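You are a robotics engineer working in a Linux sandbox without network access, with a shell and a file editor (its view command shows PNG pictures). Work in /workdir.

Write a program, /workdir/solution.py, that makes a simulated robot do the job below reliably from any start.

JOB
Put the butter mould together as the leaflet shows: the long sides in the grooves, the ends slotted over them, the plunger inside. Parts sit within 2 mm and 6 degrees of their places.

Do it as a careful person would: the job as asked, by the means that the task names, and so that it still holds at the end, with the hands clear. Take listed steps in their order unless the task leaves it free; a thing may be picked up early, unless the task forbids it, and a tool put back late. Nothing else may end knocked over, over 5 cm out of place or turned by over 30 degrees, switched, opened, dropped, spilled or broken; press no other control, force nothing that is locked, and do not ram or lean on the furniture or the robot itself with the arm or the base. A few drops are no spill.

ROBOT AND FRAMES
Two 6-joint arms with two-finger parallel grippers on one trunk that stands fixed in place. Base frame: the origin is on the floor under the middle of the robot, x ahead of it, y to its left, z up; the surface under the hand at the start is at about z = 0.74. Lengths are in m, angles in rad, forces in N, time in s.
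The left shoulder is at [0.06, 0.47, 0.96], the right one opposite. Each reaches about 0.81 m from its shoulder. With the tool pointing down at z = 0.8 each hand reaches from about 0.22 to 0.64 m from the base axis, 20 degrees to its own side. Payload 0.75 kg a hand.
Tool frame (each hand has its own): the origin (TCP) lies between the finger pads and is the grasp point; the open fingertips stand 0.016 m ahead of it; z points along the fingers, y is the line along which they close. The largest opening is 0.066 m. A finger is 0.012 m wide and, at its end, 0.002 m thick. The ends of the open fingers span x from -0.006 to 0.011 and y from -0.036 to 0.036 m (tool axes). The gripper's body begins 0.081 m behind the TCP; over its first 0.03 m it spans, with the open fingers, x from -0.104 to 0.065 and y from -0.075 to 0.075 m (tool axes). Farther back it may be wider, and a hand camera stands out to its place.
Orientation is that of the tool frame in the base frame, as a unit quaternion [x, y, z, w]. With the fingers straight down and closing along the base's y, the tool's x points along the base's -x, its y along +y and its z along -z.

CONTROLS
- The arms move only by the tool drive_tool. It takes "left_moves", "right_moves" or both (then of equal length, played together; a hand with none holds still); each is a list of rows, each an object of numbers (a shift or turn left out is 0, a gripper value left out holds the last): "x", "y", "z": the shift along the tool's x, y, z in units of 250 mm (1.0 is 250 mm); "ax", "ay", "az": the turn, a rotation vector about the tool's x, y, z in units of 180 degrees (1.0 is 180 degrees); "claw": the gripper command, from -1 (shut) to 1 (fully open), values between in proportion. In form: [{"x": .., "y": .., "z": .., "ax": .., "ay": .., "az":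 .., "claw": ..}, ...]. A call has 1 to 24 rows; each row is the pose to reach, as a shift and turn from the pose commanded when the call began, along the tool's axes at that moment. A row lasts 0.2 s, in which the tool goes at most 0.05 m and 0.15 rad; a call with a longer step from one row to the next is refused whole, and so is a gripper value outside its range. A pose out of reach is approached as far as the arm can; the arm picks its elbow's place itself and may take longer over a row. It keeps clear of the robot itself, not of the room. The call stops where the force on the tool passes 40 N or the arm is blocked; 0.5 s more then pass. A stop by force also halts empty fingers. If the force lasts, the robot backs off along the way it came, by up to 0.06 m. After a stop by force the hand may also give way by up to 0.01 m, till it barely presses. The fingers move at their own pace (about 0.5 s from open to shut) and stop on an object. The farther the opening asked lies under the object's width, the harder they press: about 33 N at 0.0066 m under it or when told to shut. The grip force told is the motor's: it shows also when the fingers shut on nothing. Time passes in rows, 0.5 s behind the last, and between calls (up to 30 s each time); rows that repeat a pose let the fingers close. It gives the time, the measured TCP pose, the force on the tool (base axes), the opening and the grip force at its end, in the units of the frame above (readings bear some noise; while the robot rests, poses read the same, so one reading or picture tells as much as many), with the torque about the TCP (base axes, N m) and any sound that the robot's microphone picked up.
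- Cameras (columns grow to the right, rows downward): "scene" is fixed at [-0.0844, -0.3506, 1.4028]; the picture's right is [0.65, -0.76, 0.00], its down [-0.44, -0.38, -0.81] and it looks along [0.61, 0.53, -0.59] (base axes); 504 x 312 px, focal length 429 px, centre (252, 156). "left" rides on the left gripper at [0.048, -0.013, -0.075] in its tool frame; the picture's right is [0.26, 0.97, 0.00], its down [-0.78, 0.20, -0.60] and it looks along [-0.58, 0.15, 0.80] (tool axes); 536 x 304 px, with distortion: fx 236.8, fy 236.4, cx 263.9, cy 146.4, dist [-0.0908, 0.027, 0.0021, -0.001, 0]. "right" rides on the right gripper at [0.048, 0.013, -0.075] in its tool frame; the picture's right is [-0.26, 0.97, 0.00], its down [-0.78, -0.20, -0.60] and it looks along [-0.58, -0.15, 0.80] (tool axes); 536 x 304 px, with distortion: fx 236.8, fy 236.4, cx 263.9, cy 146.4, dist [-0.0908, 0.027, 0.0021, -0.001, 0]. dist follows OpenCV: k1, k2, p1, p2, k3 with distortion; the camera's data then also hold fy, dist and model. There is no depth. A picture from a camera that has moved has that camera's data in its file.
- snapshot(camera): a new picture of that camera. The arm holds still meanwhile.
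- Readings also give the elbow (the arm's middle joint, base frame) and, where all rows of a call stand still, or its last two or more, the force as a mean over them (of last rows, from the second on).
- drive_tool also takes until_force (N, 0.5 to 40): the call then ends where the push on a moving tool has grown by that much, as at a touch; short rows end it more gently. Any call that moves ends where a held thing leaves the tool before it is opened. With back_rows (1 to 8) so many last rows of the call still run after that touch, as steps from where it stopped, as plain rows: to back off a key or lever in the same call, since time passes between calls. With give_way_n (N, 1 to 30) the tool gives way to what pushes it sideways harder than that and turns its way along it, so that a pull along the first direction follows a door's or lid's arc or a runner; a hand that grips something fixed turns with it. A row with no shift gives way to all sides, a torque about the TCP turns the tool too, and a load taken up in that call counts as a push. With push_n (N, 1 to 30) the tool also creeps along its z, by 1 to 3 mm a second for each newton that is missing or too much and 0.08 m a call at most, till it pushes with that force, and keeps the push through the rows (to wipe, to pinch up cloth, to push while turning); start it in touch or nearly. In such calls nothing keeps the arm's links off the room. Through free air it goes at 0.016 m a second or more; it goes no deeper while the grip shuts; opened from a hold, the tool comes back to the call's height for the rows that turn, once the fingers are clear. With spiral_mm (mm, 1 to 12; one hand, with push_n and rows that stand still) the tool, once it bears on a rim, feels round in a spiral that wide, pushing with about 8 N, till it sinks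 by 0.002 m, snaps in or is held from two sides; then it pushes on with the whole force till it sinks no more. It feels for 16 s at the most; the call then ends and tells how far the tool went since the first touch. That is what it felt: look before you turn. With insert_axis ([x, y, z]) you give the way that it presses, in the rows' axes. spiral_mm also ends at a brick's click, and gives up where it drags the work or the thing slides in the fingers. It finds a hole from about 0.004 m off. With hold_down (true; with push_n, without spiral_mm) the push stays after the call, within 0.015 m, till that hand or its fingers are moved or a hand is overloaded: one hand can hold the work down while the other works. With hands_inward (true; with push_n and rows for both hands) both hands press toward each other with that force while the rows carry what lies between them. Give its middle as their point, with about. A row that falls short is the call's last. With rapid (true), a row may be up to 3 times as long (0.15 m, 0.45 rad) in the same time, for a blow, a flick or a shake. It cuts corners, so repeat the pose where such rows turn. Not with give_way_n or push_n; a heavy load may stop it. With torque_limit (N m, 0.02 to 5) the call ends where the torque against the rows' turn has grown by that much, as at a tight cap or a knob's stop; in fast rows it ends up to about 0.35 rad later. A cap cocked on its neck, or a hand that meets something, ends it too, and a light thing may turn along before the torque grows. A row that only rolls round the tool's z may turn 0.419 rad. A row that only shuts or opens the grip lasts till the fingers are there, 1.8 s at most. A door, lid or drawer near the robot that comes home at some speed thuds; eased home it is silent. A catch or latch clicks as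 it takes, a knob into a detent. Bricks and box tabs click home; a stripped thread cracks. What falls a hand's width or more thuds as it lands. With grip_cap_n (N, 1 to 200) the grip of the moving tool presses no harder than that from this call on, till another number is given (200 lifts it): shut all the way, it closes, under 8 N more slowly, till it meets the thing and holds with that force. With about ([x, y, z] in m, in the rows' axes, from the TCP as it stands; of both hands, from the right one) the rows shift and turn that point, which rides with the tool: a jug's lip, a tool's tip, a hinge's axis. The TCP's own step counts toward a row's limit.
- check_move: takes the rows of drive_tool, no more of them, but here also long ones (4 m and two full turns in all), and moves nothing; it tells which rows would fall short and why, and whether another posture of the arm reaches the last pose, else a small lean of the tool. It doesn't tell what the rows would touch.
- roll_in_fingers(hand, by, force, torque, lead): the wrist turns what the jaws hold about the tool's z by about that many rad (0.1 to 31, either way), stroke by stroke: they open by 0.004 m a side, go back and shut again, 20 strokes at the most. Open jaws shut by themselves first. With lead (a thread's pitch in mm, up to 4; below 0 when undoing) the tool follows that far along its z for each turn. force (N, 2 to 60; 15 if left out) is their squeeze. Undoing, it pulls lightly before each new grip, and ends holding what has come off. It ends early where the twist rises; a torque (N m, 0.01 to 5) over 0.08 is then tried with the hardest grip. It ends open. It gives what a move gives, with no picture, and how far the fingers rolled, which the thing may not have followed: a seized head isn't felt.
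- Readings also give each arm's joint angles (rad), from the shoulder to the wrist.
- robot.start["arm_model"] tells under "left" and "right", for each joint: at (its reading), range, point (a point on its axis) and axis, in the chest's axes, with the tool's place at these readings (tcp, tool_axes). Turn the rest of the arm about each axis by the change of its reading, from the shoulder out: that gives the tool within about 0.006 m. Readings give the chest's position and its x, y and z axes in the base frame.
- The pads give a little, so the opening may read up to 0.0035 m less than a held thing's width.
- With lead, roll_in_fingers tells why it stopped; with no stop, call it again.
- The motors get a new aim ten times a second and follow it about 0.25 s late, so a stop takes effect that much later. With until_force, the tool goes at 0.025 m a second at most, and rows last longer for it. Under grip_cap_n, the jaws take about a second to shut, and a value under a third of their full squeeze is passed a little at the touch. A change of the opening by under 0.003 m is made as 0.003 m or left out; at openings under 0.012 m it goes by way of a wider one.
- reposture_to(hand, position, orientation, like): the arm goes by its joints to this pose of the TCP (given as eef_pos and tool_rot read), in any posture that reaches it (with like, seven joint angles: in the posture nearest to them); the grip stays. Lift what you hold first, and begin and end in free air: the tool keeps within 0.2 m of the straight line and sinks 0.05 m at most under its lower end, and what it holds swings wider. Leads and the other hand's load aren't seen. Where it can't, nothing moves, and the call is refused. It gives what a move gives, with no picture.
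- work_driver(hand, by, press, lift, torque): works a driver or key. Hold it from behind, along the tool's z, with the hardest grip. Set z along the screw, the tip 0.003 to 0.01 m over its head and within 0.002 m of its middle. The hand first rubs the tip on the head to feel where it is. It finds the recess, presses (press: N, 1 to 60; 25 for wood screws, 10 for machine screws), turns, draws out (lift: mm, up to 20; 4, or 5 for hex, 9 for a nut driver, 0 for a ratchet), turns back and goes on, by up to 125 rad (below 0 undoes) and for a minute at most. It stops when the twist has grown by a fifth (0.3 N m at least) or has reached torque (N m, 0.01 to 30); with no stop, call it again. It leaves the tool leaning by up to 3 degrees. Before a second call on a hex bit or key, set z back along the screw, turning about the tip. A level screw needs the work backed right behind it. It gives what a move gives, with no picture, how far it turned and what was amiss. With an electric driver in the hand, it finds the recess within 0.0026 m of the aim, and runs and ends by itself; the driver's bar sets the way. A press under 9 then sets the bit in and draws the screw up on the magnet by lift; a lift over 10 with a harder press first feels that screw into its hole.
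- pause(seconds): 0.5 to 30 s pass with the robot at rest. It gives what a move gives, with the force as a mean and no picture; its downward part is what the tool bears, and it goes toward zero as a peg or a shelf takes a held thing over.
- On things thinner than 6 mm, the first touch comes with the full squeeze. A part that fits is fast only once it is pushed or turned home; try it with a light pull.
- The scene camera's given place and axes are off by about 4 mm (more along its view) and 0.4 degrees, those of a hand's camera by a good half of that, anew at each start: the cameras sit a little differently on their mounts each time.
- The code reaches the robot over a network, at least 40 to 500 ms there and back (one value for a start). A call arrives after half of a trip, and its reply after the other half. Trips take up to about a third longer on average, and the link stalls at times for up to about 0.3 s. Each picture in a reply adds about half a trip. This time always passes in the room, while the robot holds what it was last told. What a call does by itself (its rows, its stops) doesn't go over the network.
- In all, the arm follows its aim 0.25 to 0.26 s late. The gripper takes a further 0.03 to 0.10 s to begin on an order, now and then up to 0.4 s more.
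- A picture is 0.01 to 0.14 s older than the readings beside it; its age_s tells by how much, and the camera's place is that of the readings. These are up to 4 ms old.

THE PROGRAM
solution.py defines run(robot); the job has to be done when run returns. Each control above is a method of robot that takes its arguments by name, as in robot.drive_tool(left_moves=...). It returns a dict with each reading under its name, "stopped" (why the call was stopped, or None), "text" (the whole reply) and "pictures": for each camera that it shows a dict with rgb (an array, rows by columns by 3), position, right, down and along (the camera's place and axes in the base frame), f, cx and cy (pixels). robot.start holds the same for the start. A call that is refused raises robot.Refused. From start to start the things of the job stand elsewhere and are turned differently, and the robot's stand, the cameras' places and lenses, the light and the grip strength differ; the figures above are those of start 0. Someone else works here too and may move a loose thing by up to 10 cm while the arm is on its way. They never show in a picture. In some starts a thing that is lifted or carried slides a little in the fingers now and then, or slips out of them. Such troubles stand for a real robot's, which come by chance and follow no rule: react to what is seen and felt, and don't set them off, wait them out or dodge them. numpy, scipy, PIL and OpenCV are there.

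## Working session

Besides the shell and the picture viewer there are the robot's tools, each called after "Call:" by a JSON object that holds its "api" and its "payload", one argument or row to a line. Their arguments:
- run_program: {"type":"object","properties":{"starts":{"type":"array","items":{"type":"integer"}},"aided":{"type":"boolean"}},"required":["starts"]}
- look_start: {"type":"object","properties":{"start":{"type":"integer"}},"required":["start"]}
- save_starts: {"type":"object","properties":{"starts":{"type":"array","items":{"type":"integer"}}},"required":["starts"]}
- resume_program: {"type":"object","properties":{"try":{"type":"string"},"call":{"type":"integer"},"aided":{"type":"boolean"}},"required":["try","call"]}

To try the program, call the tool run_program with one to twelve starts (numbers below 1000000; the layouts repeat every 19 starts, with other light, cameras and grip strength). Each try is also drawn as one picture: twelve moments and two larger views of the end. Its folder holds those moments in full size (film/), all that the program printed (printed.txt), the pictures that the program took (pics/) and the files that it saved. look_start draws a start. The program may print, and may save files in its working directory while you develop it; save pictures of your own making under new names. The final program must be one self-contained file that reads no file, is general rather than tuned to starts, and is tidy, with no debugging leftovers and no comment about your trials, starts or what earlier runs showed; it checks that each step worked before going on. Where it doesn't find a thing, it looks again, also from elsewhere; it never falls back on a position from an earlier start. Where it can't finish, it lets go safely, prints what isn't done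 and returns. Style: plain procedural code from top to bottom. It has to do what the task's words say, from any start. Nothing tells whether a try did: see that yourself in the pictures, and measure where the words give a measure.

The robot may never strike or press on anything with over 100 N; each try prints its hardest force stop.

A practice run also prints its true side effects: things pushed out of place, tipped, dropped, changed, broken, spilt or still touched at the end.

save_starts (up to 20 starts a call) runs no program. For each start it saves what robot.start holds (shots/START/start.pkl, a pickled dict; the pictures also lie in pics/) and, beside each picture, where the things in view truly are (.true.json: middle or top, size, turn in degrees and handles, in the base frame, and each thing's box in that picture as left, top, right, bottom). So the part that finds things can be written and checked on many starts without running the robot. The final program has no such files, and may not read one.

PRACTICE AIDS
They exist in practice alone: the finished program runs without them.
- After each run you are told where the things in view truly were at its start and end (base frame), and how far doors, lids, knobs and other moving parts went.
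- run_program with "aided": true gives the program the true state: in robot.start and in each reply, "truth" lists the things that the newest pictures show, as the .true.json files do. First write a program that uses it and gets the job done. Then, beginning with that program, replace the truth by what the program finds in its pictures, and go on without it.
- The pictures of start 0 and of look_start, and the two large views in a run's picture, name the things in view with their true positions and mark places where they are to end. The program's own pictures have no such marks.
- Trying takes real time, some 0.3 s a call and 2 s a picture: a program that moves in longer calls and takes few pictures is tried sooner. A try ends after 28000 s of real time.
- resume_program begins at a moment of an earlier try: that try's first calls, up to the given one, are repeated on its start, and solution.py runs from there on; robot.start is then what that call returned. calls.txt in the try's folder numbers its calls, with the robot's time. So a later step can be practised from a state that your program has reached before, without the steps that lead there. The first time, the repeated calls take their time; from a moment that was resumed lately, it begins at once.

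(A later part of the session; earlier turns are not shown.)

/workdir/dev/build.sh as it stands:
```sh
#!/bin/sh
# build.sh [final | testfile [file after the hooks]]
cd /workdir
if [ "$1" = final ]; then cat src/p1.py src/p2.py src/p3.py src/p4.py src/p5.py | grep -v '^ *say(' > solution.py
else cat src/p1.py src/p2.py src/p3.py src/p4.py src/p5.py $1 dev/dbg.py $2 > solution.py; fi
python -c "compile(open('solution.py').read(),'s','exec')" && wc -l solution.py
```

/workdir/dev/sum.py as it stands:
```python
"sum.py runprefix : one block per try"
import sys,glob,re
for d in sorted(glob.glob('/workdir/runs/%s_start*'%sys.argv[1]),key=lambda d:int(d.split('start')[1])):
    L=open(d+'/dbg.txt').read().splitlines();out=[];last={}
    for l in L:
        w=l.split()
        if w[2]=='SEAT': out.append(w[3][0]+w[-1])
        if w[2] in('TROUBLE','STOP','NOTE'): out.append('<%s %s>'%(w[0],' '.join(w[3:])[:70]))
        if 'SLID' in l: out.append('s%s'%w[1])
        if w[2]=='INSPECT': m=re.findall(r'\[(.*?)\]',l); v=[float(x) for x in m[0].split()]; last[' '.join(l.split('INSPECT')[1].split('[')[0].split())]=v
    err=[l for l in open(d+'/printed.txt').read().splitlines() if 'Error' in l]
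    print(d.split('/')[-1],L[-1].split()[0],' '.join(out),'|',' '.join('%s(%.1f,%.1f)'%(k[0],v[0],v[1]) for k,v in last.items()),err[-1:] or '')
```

Call:
{"api": "run_program", "payload": {
  "starts": [406,404,409,5,10],
  "aided": true
}}

```text
start 406: the program ran to its end; ended at 548 s after 290 calls; force stops 0; side effects: none; picture: runs/061_start406/film.png
truly, at the start (base frame, m): butter mould base middle [0.492, 0.083, 0.751], turned -16.0 degrees; long mould side middle [0.585, 0.498, 0.778], turned 39.0 degrees; short mould end middle [0.561, -0.131, 0.774], turned -7.0 degrees; long mould side middle [0.62, 0.455, 0.778], turned 39.0 degrees; short mould end middle [0.554, -0.187, 0.774], turned -7.0 degrees; butter mould plunger middle [0.511, 0.23, 0.783], turned -9.0 degrees; draining block middle [0.558, -0.159, 0.75], turned -97.0 degrees; new flame crown middle [0.55, -0.48, 0.747], turned -90.0 degrees
truly, at the end (base frame, m): butter mould base middle [0.436, 0.134, 0.751], turned -15.0 degrees; long mould side middle [0.445, 0.166, 0.785], turned -15.0 degrees; short mould end middle [0.384, 0.149, 0.788], turned -105.0 degrees; long mould side middle [0.428, 0.103, 0.785], turned -15.0 degrees; short mould end middle [0.49, 0.12, 0.789], turned -105.0 degrees; butter mould plunger middle [0.437, 0.135, 0.805], turned -15.0 degrees; new flame crown middle [0.55, -0.48, 0.747], turned -90.0 degrees; knurled brass nut middle [0.51, -0.6, 0.746], turned -90.0 degrees; burnt flame crown middle [0.51, -0.69, 0.747], turned -90.0 degrees; pan support middle [0.65, -0.61, 0.759], turned -90.0 degrees; enamel burner cap middle [0.69, -0.47, 0.744], turned -90.0 degrees
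Trouble: the plunger has moved
The mould is together.
cpu 35 s, pictures 85

start 404: the program ran to its end; ended at 451 s after 196 calls; force stops 0; side effects: none; picture: runs/061_start404/film.png
truly, at the start (base frame, m): butter mould base middle [0.536, 0.156, 0.751], turned -108.0 degrees; long mould side middle [0.557, 0.538, 0.778], turned 29.0 degrees; short mould end middle [0.603, -0.221, 0.774], turned -13.0 degrees; long mould side middle [0.584, 0.489, 0.778], turned 29.0 degrees; short mould end middle [0.591, -0.276, 0.774], turned -13.0 degrees; butter mould plunger middle [0.535, 0.386, 0.783], turned 3.0 degrees; burnt flame crown middle [0.51, -0.69, 0.747], turned -90.0 degrees; draining block middle [0.571, 0.513, 0.75], turned -61.0 degrees
truly, at the end (base frame, m): butter mould base middle [0.507, 0.195, 0.751], turned -107.0 degrees; long mould side middle [0.476, 0.204, 0.785], turned -107.0 degrees; short mould end middle [0.603, -0.221, 0.774], turned -13.0 degrees; long mould side middle [0.584, 0.489, 0.778], turned 29.0 degrees; short mould end middle [0.591, -0.276, 0.774], turned -13.0 degrees; butter mould plunger middle [0.535, 0.386, 0.783], turned 3.0 degrees; draining block middle [0.571, 0.513, 0.75], turned -61.0 degrees
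Trouble: the left arm was stopped: stopped in row 6 (left hand): the held thing left the tool; the commanded pose is now the measured one
Trouble: the left arm was stopped: stopped in row 5 (left hand): the held thing left the tool; the commanded pose is now the measured one
The mould is together.
cpu 139 s, pictures 58

start 409: the program ran to its end; ended at 208 s after 103 calls; force stops 0; side effects: none; picture: runs/061_start409/film.png
truly, at the start (base frame, m): butter mould base middle [0.496, 0.063, 0.751], turned -146.0 degrees; long mould side middle [0.527, 0.551, 0.778], turned -23.0 degrees; short mould end middle [0.567, -0.191, 0.774], turned 27.0 degrees; long mould side middle [0.505, 0.5, 0.778], turned -23.0 degrees; short mould end middle [0.593, -0.24, 0.774], turned 27.0 degrees; butter mould plunger middle [0.535, 0.374, 0.783], turned -118.0 degrees; draining block middle [0.516, 0.525, 0.75], turned -113.0 degrees; new flame crown middle [0.5, -0.43, 0.747], turned -90.0 degrees; draining block middle [0.58, -0.215, 0.75], turned -63.0 degrees
truly, at the end (base frame, m): butter mould base middle [0.445, 0.109, 0.751], turned -149.0 degrees; long mould side middle [0.527, 0.551, 0.778], turned -23.0 degrees; short mould end middle [0.567, -0.191, 0.774], turned 27.0 degrees; long mould side middle [0.428, 0.137, 0.785], turned 31.0 degrees; short mould end middle [0.593, -0.24, 0.774], turned 27.0 degrees; butter mould plunger middle [0.535, 0.374, 0.783], turned -118.0 degrees; knurled brass nut middle [0.46, -0.55, 0.746], turned -90.0 degrees; new flame crown middle [0.5, -0.43, 0.747], turned -90.0 degrees; draining block middle [0.516, 0.525, 0.75], turned -113.0 degrees; burnt flame crown middle [0.46, -0.64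, 0.747], turned -90.0 degrees; pan support middle [0.6, -0.56, 0.759], turned -90.0 degrees; enamel burner cap middle [0.64, -0.42, 0.744], turned -90.0 degrees; draining block middle [0.58, -0.215, 0.75], turned -63.0 degrees
The mould is together.
cpu 21 s, pictures 32

start 5: the program ran to its end; ended at 251 s after 127 calls; force stops 0; side effects: none; picture: runs/061_start5/film.png
truly, at the start (base frame, m): butter mould base middle [0.536, 0.156, 0.751], turned -108.0 degrees; long mould side middle [0.557, 0.538, 0.778], turned 29.0 degrees; short mould end middle [0.603, -0.221, 0.774], turned -13.0 degrees; long mould side middle [0.584, 0.489, 0.778], turned 29.0 degrees; short mould end middle [0.591, -0.276, 0.774], turned -13.0 degrees; butter mould plunger middle [0.535, 0.386, 0.783], turned 3.0 degrees; draining block middle [0.597, -0.249, 0.75], turned -103.0 degrees; new flame crown middle [0.55, -0.48, 0.747], turned -90.0 degrees; draining block middle [0.571, 0.513, 0.75], turned -61.0 degrees; enamel burner cap middle [0.69, -0.47, 0.744], turned -90.0 degrees; knurled brass nut middle [0.51, -0.6, 0.746], turned -90.0 degrees; pan support middle [0.65, -0.61, 0.759], turned -90.0 degrees
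truly, at the end (base frame, m): butter mould base middle [0.519, 0.19, 0.751], turned -107.0 degrees; long mould side middle [0.487, 0.2, 0.785], turned -107.0 degrees; short mould end middle [0.603, -0.221, 0.774], turned -13.0 degrees; long mould side middle [0.584, 0.489, 0.778], turned 29.0 degrees; short mould end middle [0.591, -0.276, 0.774], turned -13.0 degrees; butter mould plunger middle [0.535, 0.386, 0.783], turned 3.0 degrees; new flame crown middle [0.55, -0.48, 0.747], turned -90.0 degrees; knurled brass nut middle [0.51, -0.6, 0.746], turned -90.0 degrees; burnt flame crown middle [0.51, -0.69, 0.747], turned -90.0 degrees; draining block middle [0.597, -0.249, 0.75], turned -103.0 degrees; pan support middle [0.65, -0.61, 0.759], turned -90.0 degrees; enamel burner cap middle [0.69, -0.47, 0.744], turned -90.0 degrees
The mould is together.
cpu 24 s, pictures 41

start 10: the program ran to its end; ended at 181 s after 90 calls; force stops 0; side effects: none; picture: runs/061_start10/film.png
truly, at the start (base frame, m): butter mould base middle [0.496, 0.063, 0.751], turned -146.0 degrees; long mould side middle [0.527, 0.551, 0.778], turned -23.0 degrees; short mould end middle [0.567, -0.191, 0.774], turned 27.0 degrees; long mould side middle [0.505, 0.5, 0.778], turned -23.0 degrees; short mould end middle [0.593, -0.24, 0.774], turned 27.0 degrees; butter mould plunger middle [0.535, 0.374, 0.783], turned -118.0 degrees; draining block middle [0.516, 0.525, 0.75], turned -113.0 degrees; draining block middle [0.58, -0.215, 0.75], turned -63.0 degrees; new flame crown middle [0.5, -0.43, 0.747], turned -90.0 degrees
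truly, at the end (base frame, m): butter mould base middle [0.465, 0.132, 0.751], turned -153.0 degrees; long mould side middle [0.527, 0.551, 0.778], turned -23.0 degrees; short mould end middle [0.567, -0.191, 0.774], turned 27.0 degrees; long mould side middle [0.449, 0.162, 0.785], turned 27.0 degrees; short mould end middle [0.593, -0.24, 0.774], turned 27.0 degrees; butter mould plunger middle [0.535, 0.374, 0.783], turned -118.0 degrees; draining block middle [0.516, 0.525, 0.75], turned -113.0 degrees
The mould is together.
cpu 23 s, pictures 28
```

```bash
cd /workdir; for s in 406 404 409 5 10; do echo == $s; grep -E "NOTE|TROUBLE|STOP|GRIP" runs/061_start$s/dbg.txt | cut -c1-170 | head -12; grep -A3 "NOTE pull" runs/061_start$s/dbg.txt | grep sight | cut -c1-150; done
```

```text
== 406
c19 p7 GRIP plunger left [0.0 0.0 71.0 | 127.28 127.28 0.00] at [507.3 232.0 740.0 | -0.00 0.00 -8.38]
c21 p8 TROUBLE the plunger has moved
c46 p13 GRIP long 1 left [-20.0 0.0 42.0 | 0.00 180.00 0.00] at [578.8 500.0 748.0 | -0.00 -0.01 39.70]
c77 p24 GRIP long 2 left [-20.0 0.0 42.0 | 0.00 180.00 0.00] at [613.7 456.8 748.0 | -0.00 -0.02 39.70]
c110 p35 GRIP end 2 right [0.0 0.0 34.6 | 0.00 180.00 0.00] at [551.7 -183.3 748.0 | 0.00 0.00 -4.18]
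c128 p40 GRIP end 2 left [0.0 0.0 34.6 | 0.00 180.00 0.00] at [343.8 -22.7 740.0 | -0.00 0.00 22.38]
c177 p53 GRIP end 1 right [0.0 0.0 34.6 | 0.00 174.00 0.00] at [553.1 -127.7 748.0 | 0.00 0.00 -5.31]
c195 p58 GRIP end 1 left [0.0 0.0 34.6 | 0.00 180.00 0.00] at [344.4 -22.2 740.0 | -0.00 0.00 22.61]
c242 p71 GRIP plunger left [0.0 0.0 71.0 | 127.28 127.28 0.00] at [536.0 310.4 740.0 | 0.00 0.00 -9.31]
== 404
c25 p8 NOTE shoved [629.3 153.7 740.0 | 0.00 -0.00 72.68]
c41 p13 GRIP long 1 left [-20.0 0.0 42.0 | 0.00 180.00 0.00] at [561.3 556.4 748.0 | -0.00 -0.01 29.31]
c49 p16 STOP stopped in row 6 (left hand): the held thing left the tool; the commanded pose is now the measured one [0.5406, 0.5151, 0.9198] [0.103, -0.2124, 0.9977]
c49 p16 TROUBLE the left arm was stopped: stopped in row 6 (left hand): the held thing left the tool; the commanded pose is now the measured one
c69 p21 NOTE found long 1 [484.1 538.3 745.7 | -84.92 -28.20 30.11]
c71 p22 GRIP long 1 left [-17.0 -18.0 30.0 | 0.00 127.28 127.28] at [484.8 539.8 746.6 | -86.86 -29.36 29.16]
c79 p24 STOP stopped in row 5 (left hand): the held thing left the tool; the commanded pose is now the measured one [0.4475, 0.5392, 0.7915] [0.102, -0.2124, 0.9989]
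c79 p24 TROUBLE the left arm was stopped: stopped in row 5 (left hand): the held thing left the tool; the commanded pose is now the measured one
c99 p29 NOTE found long 1 [483.7 537.3 746.9 | 34.35 -104.17 -105.73]
c101 p30 GRIP long 1 left [17.0 18.0 30.0 | 90.00 0.00 0.00] at [483.3 539.0 746.1 | 35.75 -106.13 -105.47]
c153 p44 GRIP long 1 left [20.0 0.0 42.0 | 180.00 0.00 0.00] at [362.5 -30.4 740.0 | -0.00 -0.00 55.90]
== 409
c25 p8 NOTE shoved [550.4 -0.0 740.0 | 0.02 0.01 32.88]
c27 p9 NOTE pull base [-39.79  80.73   0.  ] [550.6 0.1 740.0 | 0.02 0.01 32.94]
c49 p15 GRIP long 2 left [-20.0 0.0 42.0 | 0.00 180.00 0.00] at [510.3 499.6 748.0 | -0.00 -0.00 -22.84]
c33 p10 sight left base ok fits 3 m0.97 s313 z0.6 moved [4.1 54.4 -0.0 | 0.00 -0.00 -1.80]
c35 p11 sight left base ok fits 1 m1.00 s348 z0.6 moved [-0.3 -0.7 0.0 | 0.00 -0.00 -0.01]
== 5
c25 p8 NOTE shoved [622.7 131.0 740.0 | -0.00 -0.00 72.35]
c43 p14 GRIP long 1 left [-20.0 0.0 42.0 | 0.00 180.00 0.00] at [558.3 541.3 748.0 | -0.00 -0.01 28.86]
== 10
c25 p8 NOTE shoved [540.4 -10.1 740.0 | 0.01 0.01 31.95]
c27 p9 NOTE pull base [-37.92  81.62   0.  ] [540.1 -11.4 740.0 | 0.01 0.01 31.91]
c53 p17 GRIP long 2 left [-20.0 0.0 42.0 | 0.00 180.00 0.00] at [507.5 490.8 748.0 | -0.00 0.00 -24.29]
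c33 p10 sight left base ok fits 3 m0.98 s323 z0.7 moved [2.4 52.1 -0.0 | -0.00 0.00 -5.34]
c35 p11 sight left base ok fits 1 m0.98 s320 z1.2 moved [-0.8 0.1 -0.0 | 0.00 0.00 -0.26]
```

View /workdir/runs/061_start5/film.png

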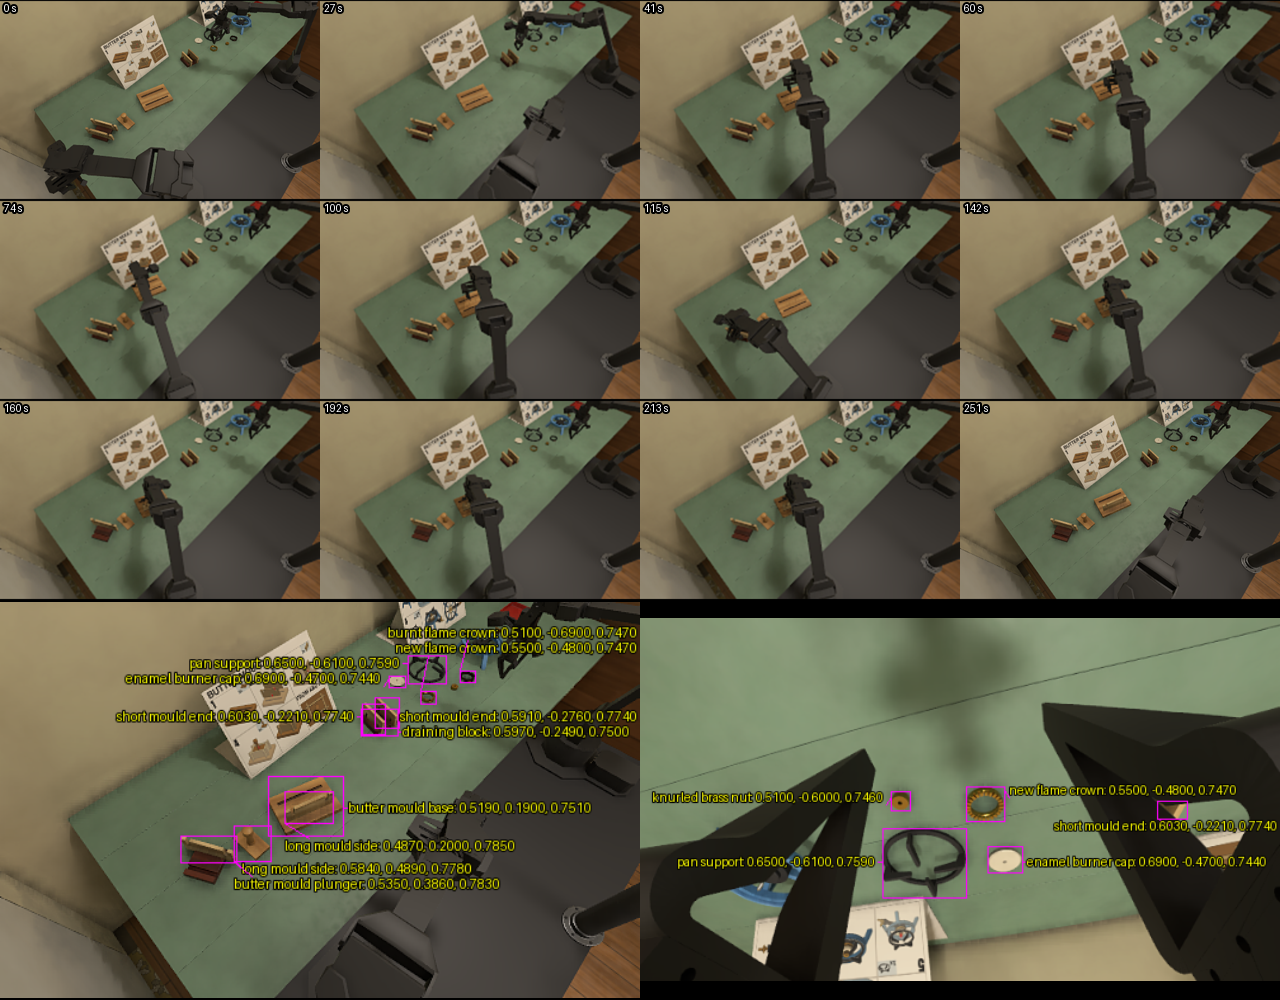

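```bash
cd /workdir; dev/build.sh
```

```text
2180 solution.py
```

Call:
{"api": "run_program", "payload": {
  "starts": [425,444,463,482],
  "aided": true
}}

```text
start 425: the program ran to its end; ended at 572 s after 341 calls; force stops 0; side effects: none; picture: runs/062_start425/film.png
truly, at the start (base frame, m): butter mould base middle [0.492, 0.083, 0.751], turned -16.0 degrees; long mould side middle [0.585, 0.498, 0.778], turned 39.0 degrees; short mould end middle [0.561, -0.131, 0.774], turned -7.0 degrees; long mould side middle [0.62, 0.455, 0.778], turned 39.0 degrees; short mould end middle [0.554, -0.187, 0.774], turned -7.0 degrees; butter mould plunger middle [0.511, 0.23, 0.783], turned -9.0 degrees; burnt flame crown middle [0.51, -0.69, 0.747], turned -90.0 degrees; knurled brass nut middle [0.51, -0.6, 0.746], turned -90.0 degrees; new flame crown middle [0.55, -0.48, 0.747], turned -90.0 degrees; draining block middle [0.603, 0.476, 0.75], turned -51.0 degrees
truly, at the end (base frame, m): butter mould base middle [0.433, 0.136, 0.751], turned -15.0 degrees; long mould side middle [0.441, 0.168, 0.785], turned -15.0 degrees; short mould end middle [0.378, 0.151, 0.789], turned -105.0 degrees; long mould side middle [0.423, 0.104, 0.785], turned -16.0 degrees; short mould end middle [0.485, 0.122, 0.788], turned -105.0 degrees; butter mould plunger middle [0.432, 0.136, 0.805], turned -15.0 degrees; new flame crown middle [0.55, -0.48, 0.747], turned -90.0 degrees; knurled brass nut middle [0.51, -0.6, 0.746], turned -90.0 degrees; burnt flame crown middle [0.51, -0.69, 0.747], turned -90.0 degrees; pan support middle [0.65, -0.61, 0.759], turned -90.0 degrees; enamel burner cap middle [0.69, -0.47, 0.744], turned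 -90.0 degrees
The mould is together.
cpu 43 s, pictures 102

start 444: the program ran to its end; ended at 729 s after 336 calls; force stops 0; side effects: none; picture: runs/062_start444/film.png
truly, at the start (base frame, m): butter mould base middle [0.492, 0.083, 0.751], turned -16.0 degrees; long mould side middle [0.585, 0.498, 0.778], turned 39.0 degrees; short mould end middle [0.561, -0.131, 0.774], turned -7.0 degrees; long mould side middle [0.62, 0.455, 0.778], turned 39.0 degrees; short mould end middle [0.554, -0.187, 0.774], turned -7.0 degrees; butter mould plunger middle [0.511, 0.23, 0.783], turned -9.0 degrees; draining block middle [0.558, -0.159, 0.75], turned -97.0 degrees
truly, at the end (base frame, m): butter mould base middle [0.433, 0.136, 0.751], turned -15.0 degrees; long mould side middle [0.443, 0.168, 0.785], turned -15.0 degrees; short mould end middle [0.381, 0.15, 0.789], turned -105.0 degrees; long mould side middle [0.426, 0.104, 0.785], turned -15.0 degrees; short mould end middle [0.488, 0.121, 0.789], turned -105.0 degrees; butter mould plunger middle [0.434, 0.136, 0.805], turned -15.0 degrees; new flame crown middle [0.55, -0.48, 0.747], turned -90.0 degrees; knurled brass nut middle [0.51, -0.6, 0.746], turned -90.0 degrees; burnt flame crown middle [0.51, -0.69, 0.747], turned -90.0 degrees; pan support middle [0.65, -0.61, 0.759], turned -90.0 degrees; enamel burner cap middle [0.69, -0.47, 0.744], turned -90.0 degrees
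The mould is together.
cpu 43 s, pictures 103

start 463: the program ran to its end; ended at 578 s after 346 calls; force stops 0; side effects: none; picture: runs/062_start463/film.png
truly, at the start (base frame, m): butter mould base middle [0.492, 0.083, 0.751], turned -16.0 degrees; long mould side middle [0.585, 0.498, 0.778], turned 39.0 degrees; short mould end middle [0.561, -0.131, 0.774], turned -7.0 degrees; long mould side middle [0.62, 0.455, 0.778], turned 39.0 degrees; short mould end middle [0.554, -0.187, 0.774], turned -7.0 degrees; butter mould plunger middle [0.511, 0.23, 0.783], turned -9.0 degrees; draining block middle [0.558, -0.159, 0.75], turned -97.0 degrees
truly, at the end (base frame, m): butter mould base middle [0.434, 0.133, 0.751], turned -15.0 degrees; long mould side middle [0.442, 0.166, 0.785], turned -15.0 degrees; short mould end middle [0.38, 0.148, 0.788], turned -105.0 degrees; long mould side middle [0.425, 0.102, 0.785], turned -15.0 degrees; short mould end middle [0.487, 0.12, 0.788], turned -105.0 degrees; butter mould plunger middle [0.433, 0.134, 0.805], turned -15.0 degrees; new flame crown middle [0.55, -0.48, 0.747], turned -90.0 degrees; knurled brass nut middle [0.51, -0.6, 0.746], turned -90.0 degrees; burnt flame crown middle [0.51, -0.69, 0.747], turned -90.0 degrees; pan support middle [0.65, -0.61, 0.759], turned -90.0 degrees; enamel burner cap middle [0.69, -0.47, 0.744], turned -90.0 degrees
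Trouble: the long 2 can't be put in with this grip
The mould is together.
cpu 53 s, pictures 106

start 482: the program ran to its end; ended at 728 s after 320 calls; force stops 0; side effects: none; picture: runs/062_start482/film.png
truly, at the start (base frame, m): butter mould base middle [0.492, 0.083, 0.751], turned -16.0 degrees; long mould side middle [0.585, 0.498, 0.778], turned 39.0 degrees; short mould end middle [0.561, -0.131, 0.774], turned -7.0 degrees; long mould side middle [0.62, 0.455, 0.778], turned 39.0 degrees; short mould end middle [0.554, -0.187, 0.774], turned -7.0 degrees; butter mould plunger middle [0.511, 0.23, 0.783], turned -9.0 degrees; draining block middle [0.558, -0.159, 0.75], turned -97.0 degrees; draining block middle [0.603, 0.476, 0.75], turned -51.0 degrees; new flame crown middle [0.55, -0.48, 0.747], turned -90.0 degrees
truly, at the end (base frame, m): butter mould base middle [0.425, 0.142, 0.751], turned -15.0 degrees; long mould side middle [0.434, 0.174, 0.785], turned -15.0 degrees; short mould end middle [0.372, 0.157, 0.788], turned -105.0 degrees; long mould side middle [0.416, 0.11, 0.785], turned -15.0 degrees; short mould end middle [0.479, 0.128, 0.788], turned -105.0 degrees; butter mould plunger middle [0.426, 0.143, 0.805], turned -15.0 degrees; new flame crown middle [0.55, -0.48, 0.747], turned -90.0 degrees; knurled brass nut middle [0.51, -0.6, 0.746], turned -90.0 degrees; burnt flame crown middle [0.51, -0.69, 0.747], turned -90.0 degrees; pan support middle [0.65, -0.61, 0.759], turned -90.0 degrees; enamel burner cap middle [0.69, -0.47, 0.744], turned -90.0 degrees
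Trouble: the right arm was stopped: stopped in row 18 (right hand): the held thing left the tool; the commanded pose is now the measured one
The mould is together.
cpu 103 s, pictures 96
```

```bash
cd /workdir; python dev/sum.py 062; for s in 425 444 463 482; do grep -E "GRIP plunger" runs/062_start$s/dbg.txt | cut -c1-130; done
```

```text
062_start425 c341 l-0.2 l0.0 e1.3 e0.5 p0.5 <c293 true up plunger [-1.38 0.49 0. ]> <c309 true up plunger [-2.12 0.09 0. ]> <c323 true up plunger [-1.53 -0.25 -0. ]> | l(-0.5,0.2) l(-0.8,0.1) e(-0.0,0.4) e(-0.1,0.5) p(-0.3,-0.0) 
062_start444 c336 l0.9 l0.0 e-1.3 e0.0 p-0.4 <c318 true up plunger [-0.97 0.77 -0. ]> | l(0.9,0.2) l(0.6,0.2) e(0.2,-1.0) e(0.3,-0.3) p(0.3,0.4) 
062_start463 c346 l0.1 sp34 sp35 <c103 the long 2 can't be put in with this grip> l-0.2 e-0.5 sp86 e-0.2 p-0.5 | l(-0.2,0.1) l(-0.0,0.1) e(0.4,0.1) e(0.2,0.3) p(-0.1,0.7) 
062_start482 c320 l0.4 sp31 l-0.5 <c123 stopped in row 18 (right hand): the held thing left the tool; the comm> <c123 the right arm was stopped: stopped in row 18 (right hand): the held th> <c147 found end 2 [340.9 -22.4 740.9 | 0.69 -0.26 24.77]> e-0.1 sp70 e0.3 p-0.7 | l(0.4,0.2) l(0.1,0.2) e(0.5,-0.7) e(0.4,-0.0) p(0.9,0.7) 
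c19 p7 GRIP plunger left [0.0 0.0 71.0 | 127.28 127.28 0.00] at [510.2 227.4 740.0 | 0.00 -0.00 -8.95]
c251 p76 GRIP plunger left [0.0 0.0 71.0 | 127.28 127.28 0.00] at [400.4 400.5 740.0 | 0.00 0.00 78.34]
c19 p7 GRIP plunger left [0.0 0.0 71.0 | 127.28 127.28 0.00] at [514.1 230.3 740.0 | -0.00 0.00 -9.20]
c275 p85 GRIP plunger left [0.0 0.0 71.0 | 127.28 127.28 0.00] at [399.2 400.1 740.0 | 0.00 -0.00 78.57]
c19 p7 GRIP plunger left [0.0 0.0 71.0 | 127.28 127.28 0.00] at [514.4 223.7 740.0 | -0.00 0.00 -9.69]
c300 p93 GRIP plunger left [0.0 0.0 71.0 | 127.28 127.28 0.00] at [393.7 401.5 740.0 | 0.00 -0.00 78.49]
c19 p7 GRIP plunger left [0.0 0.0 71.0 | 127.28 127.28 0.00] at [515.2 217.9 740.0 | -0.00 0.00 -8.98]
c278 p85 GRIP plunger left [0.0 0.0 71.0 | 127.28 127.28 0.00] at [391.9 405.1 740.0 | 0.00 -0.00 77.97]
```

View /workdir/runs/062_start425/film.png

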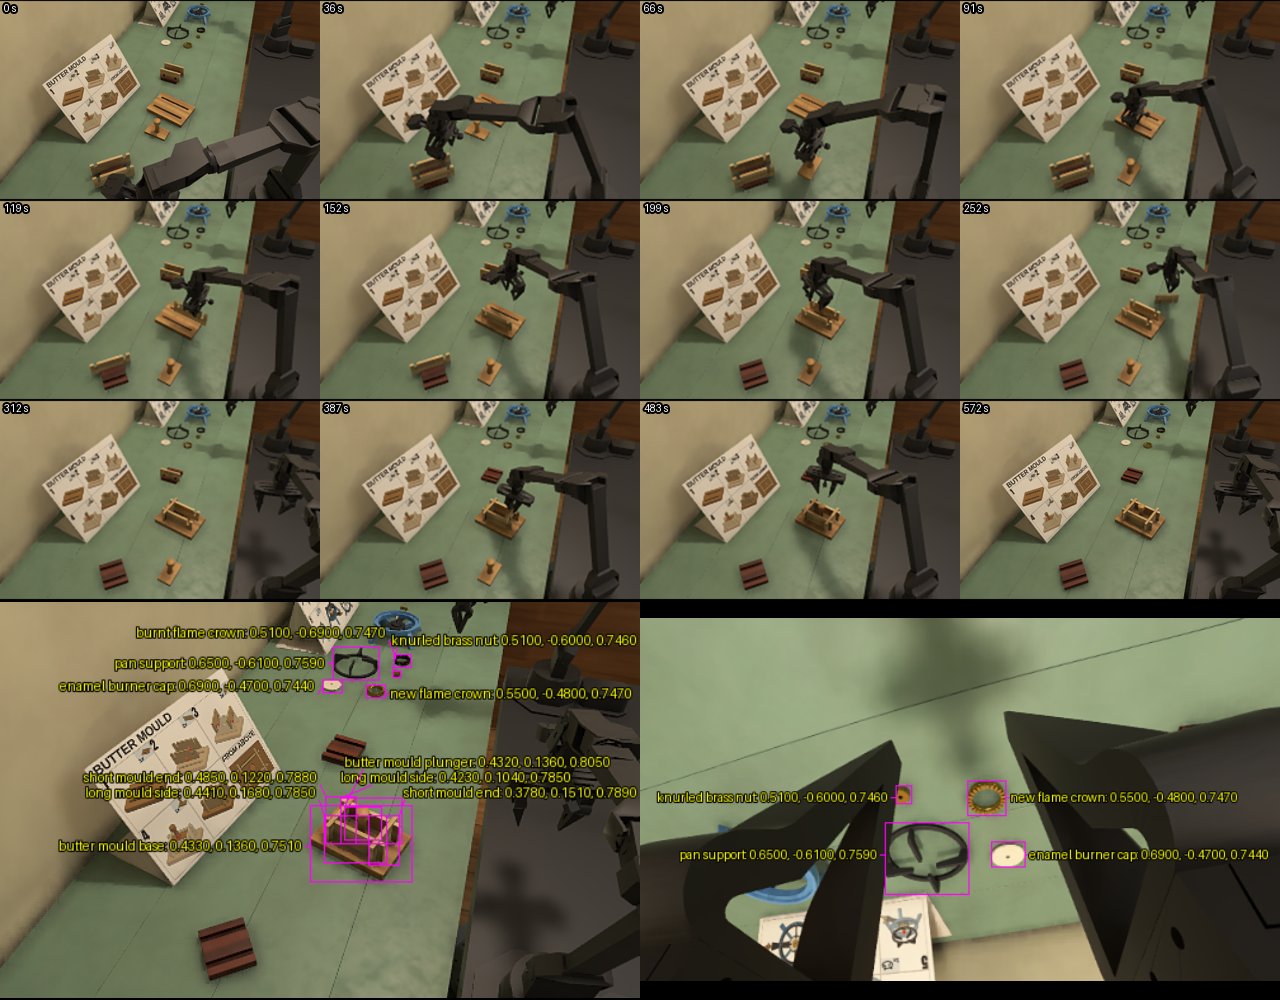

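```bash
cd /workdir && dev/build.sh final && python dev/style.py && awk 'length>120' solution.py | wc -l && grep -c -E "say\(|truth|open\(|DBG" solution.py; cp solution.py dev/final_063.py
```

```text
2035 solution.py
unused ['run'] dups []
undefined set()
0
0
```

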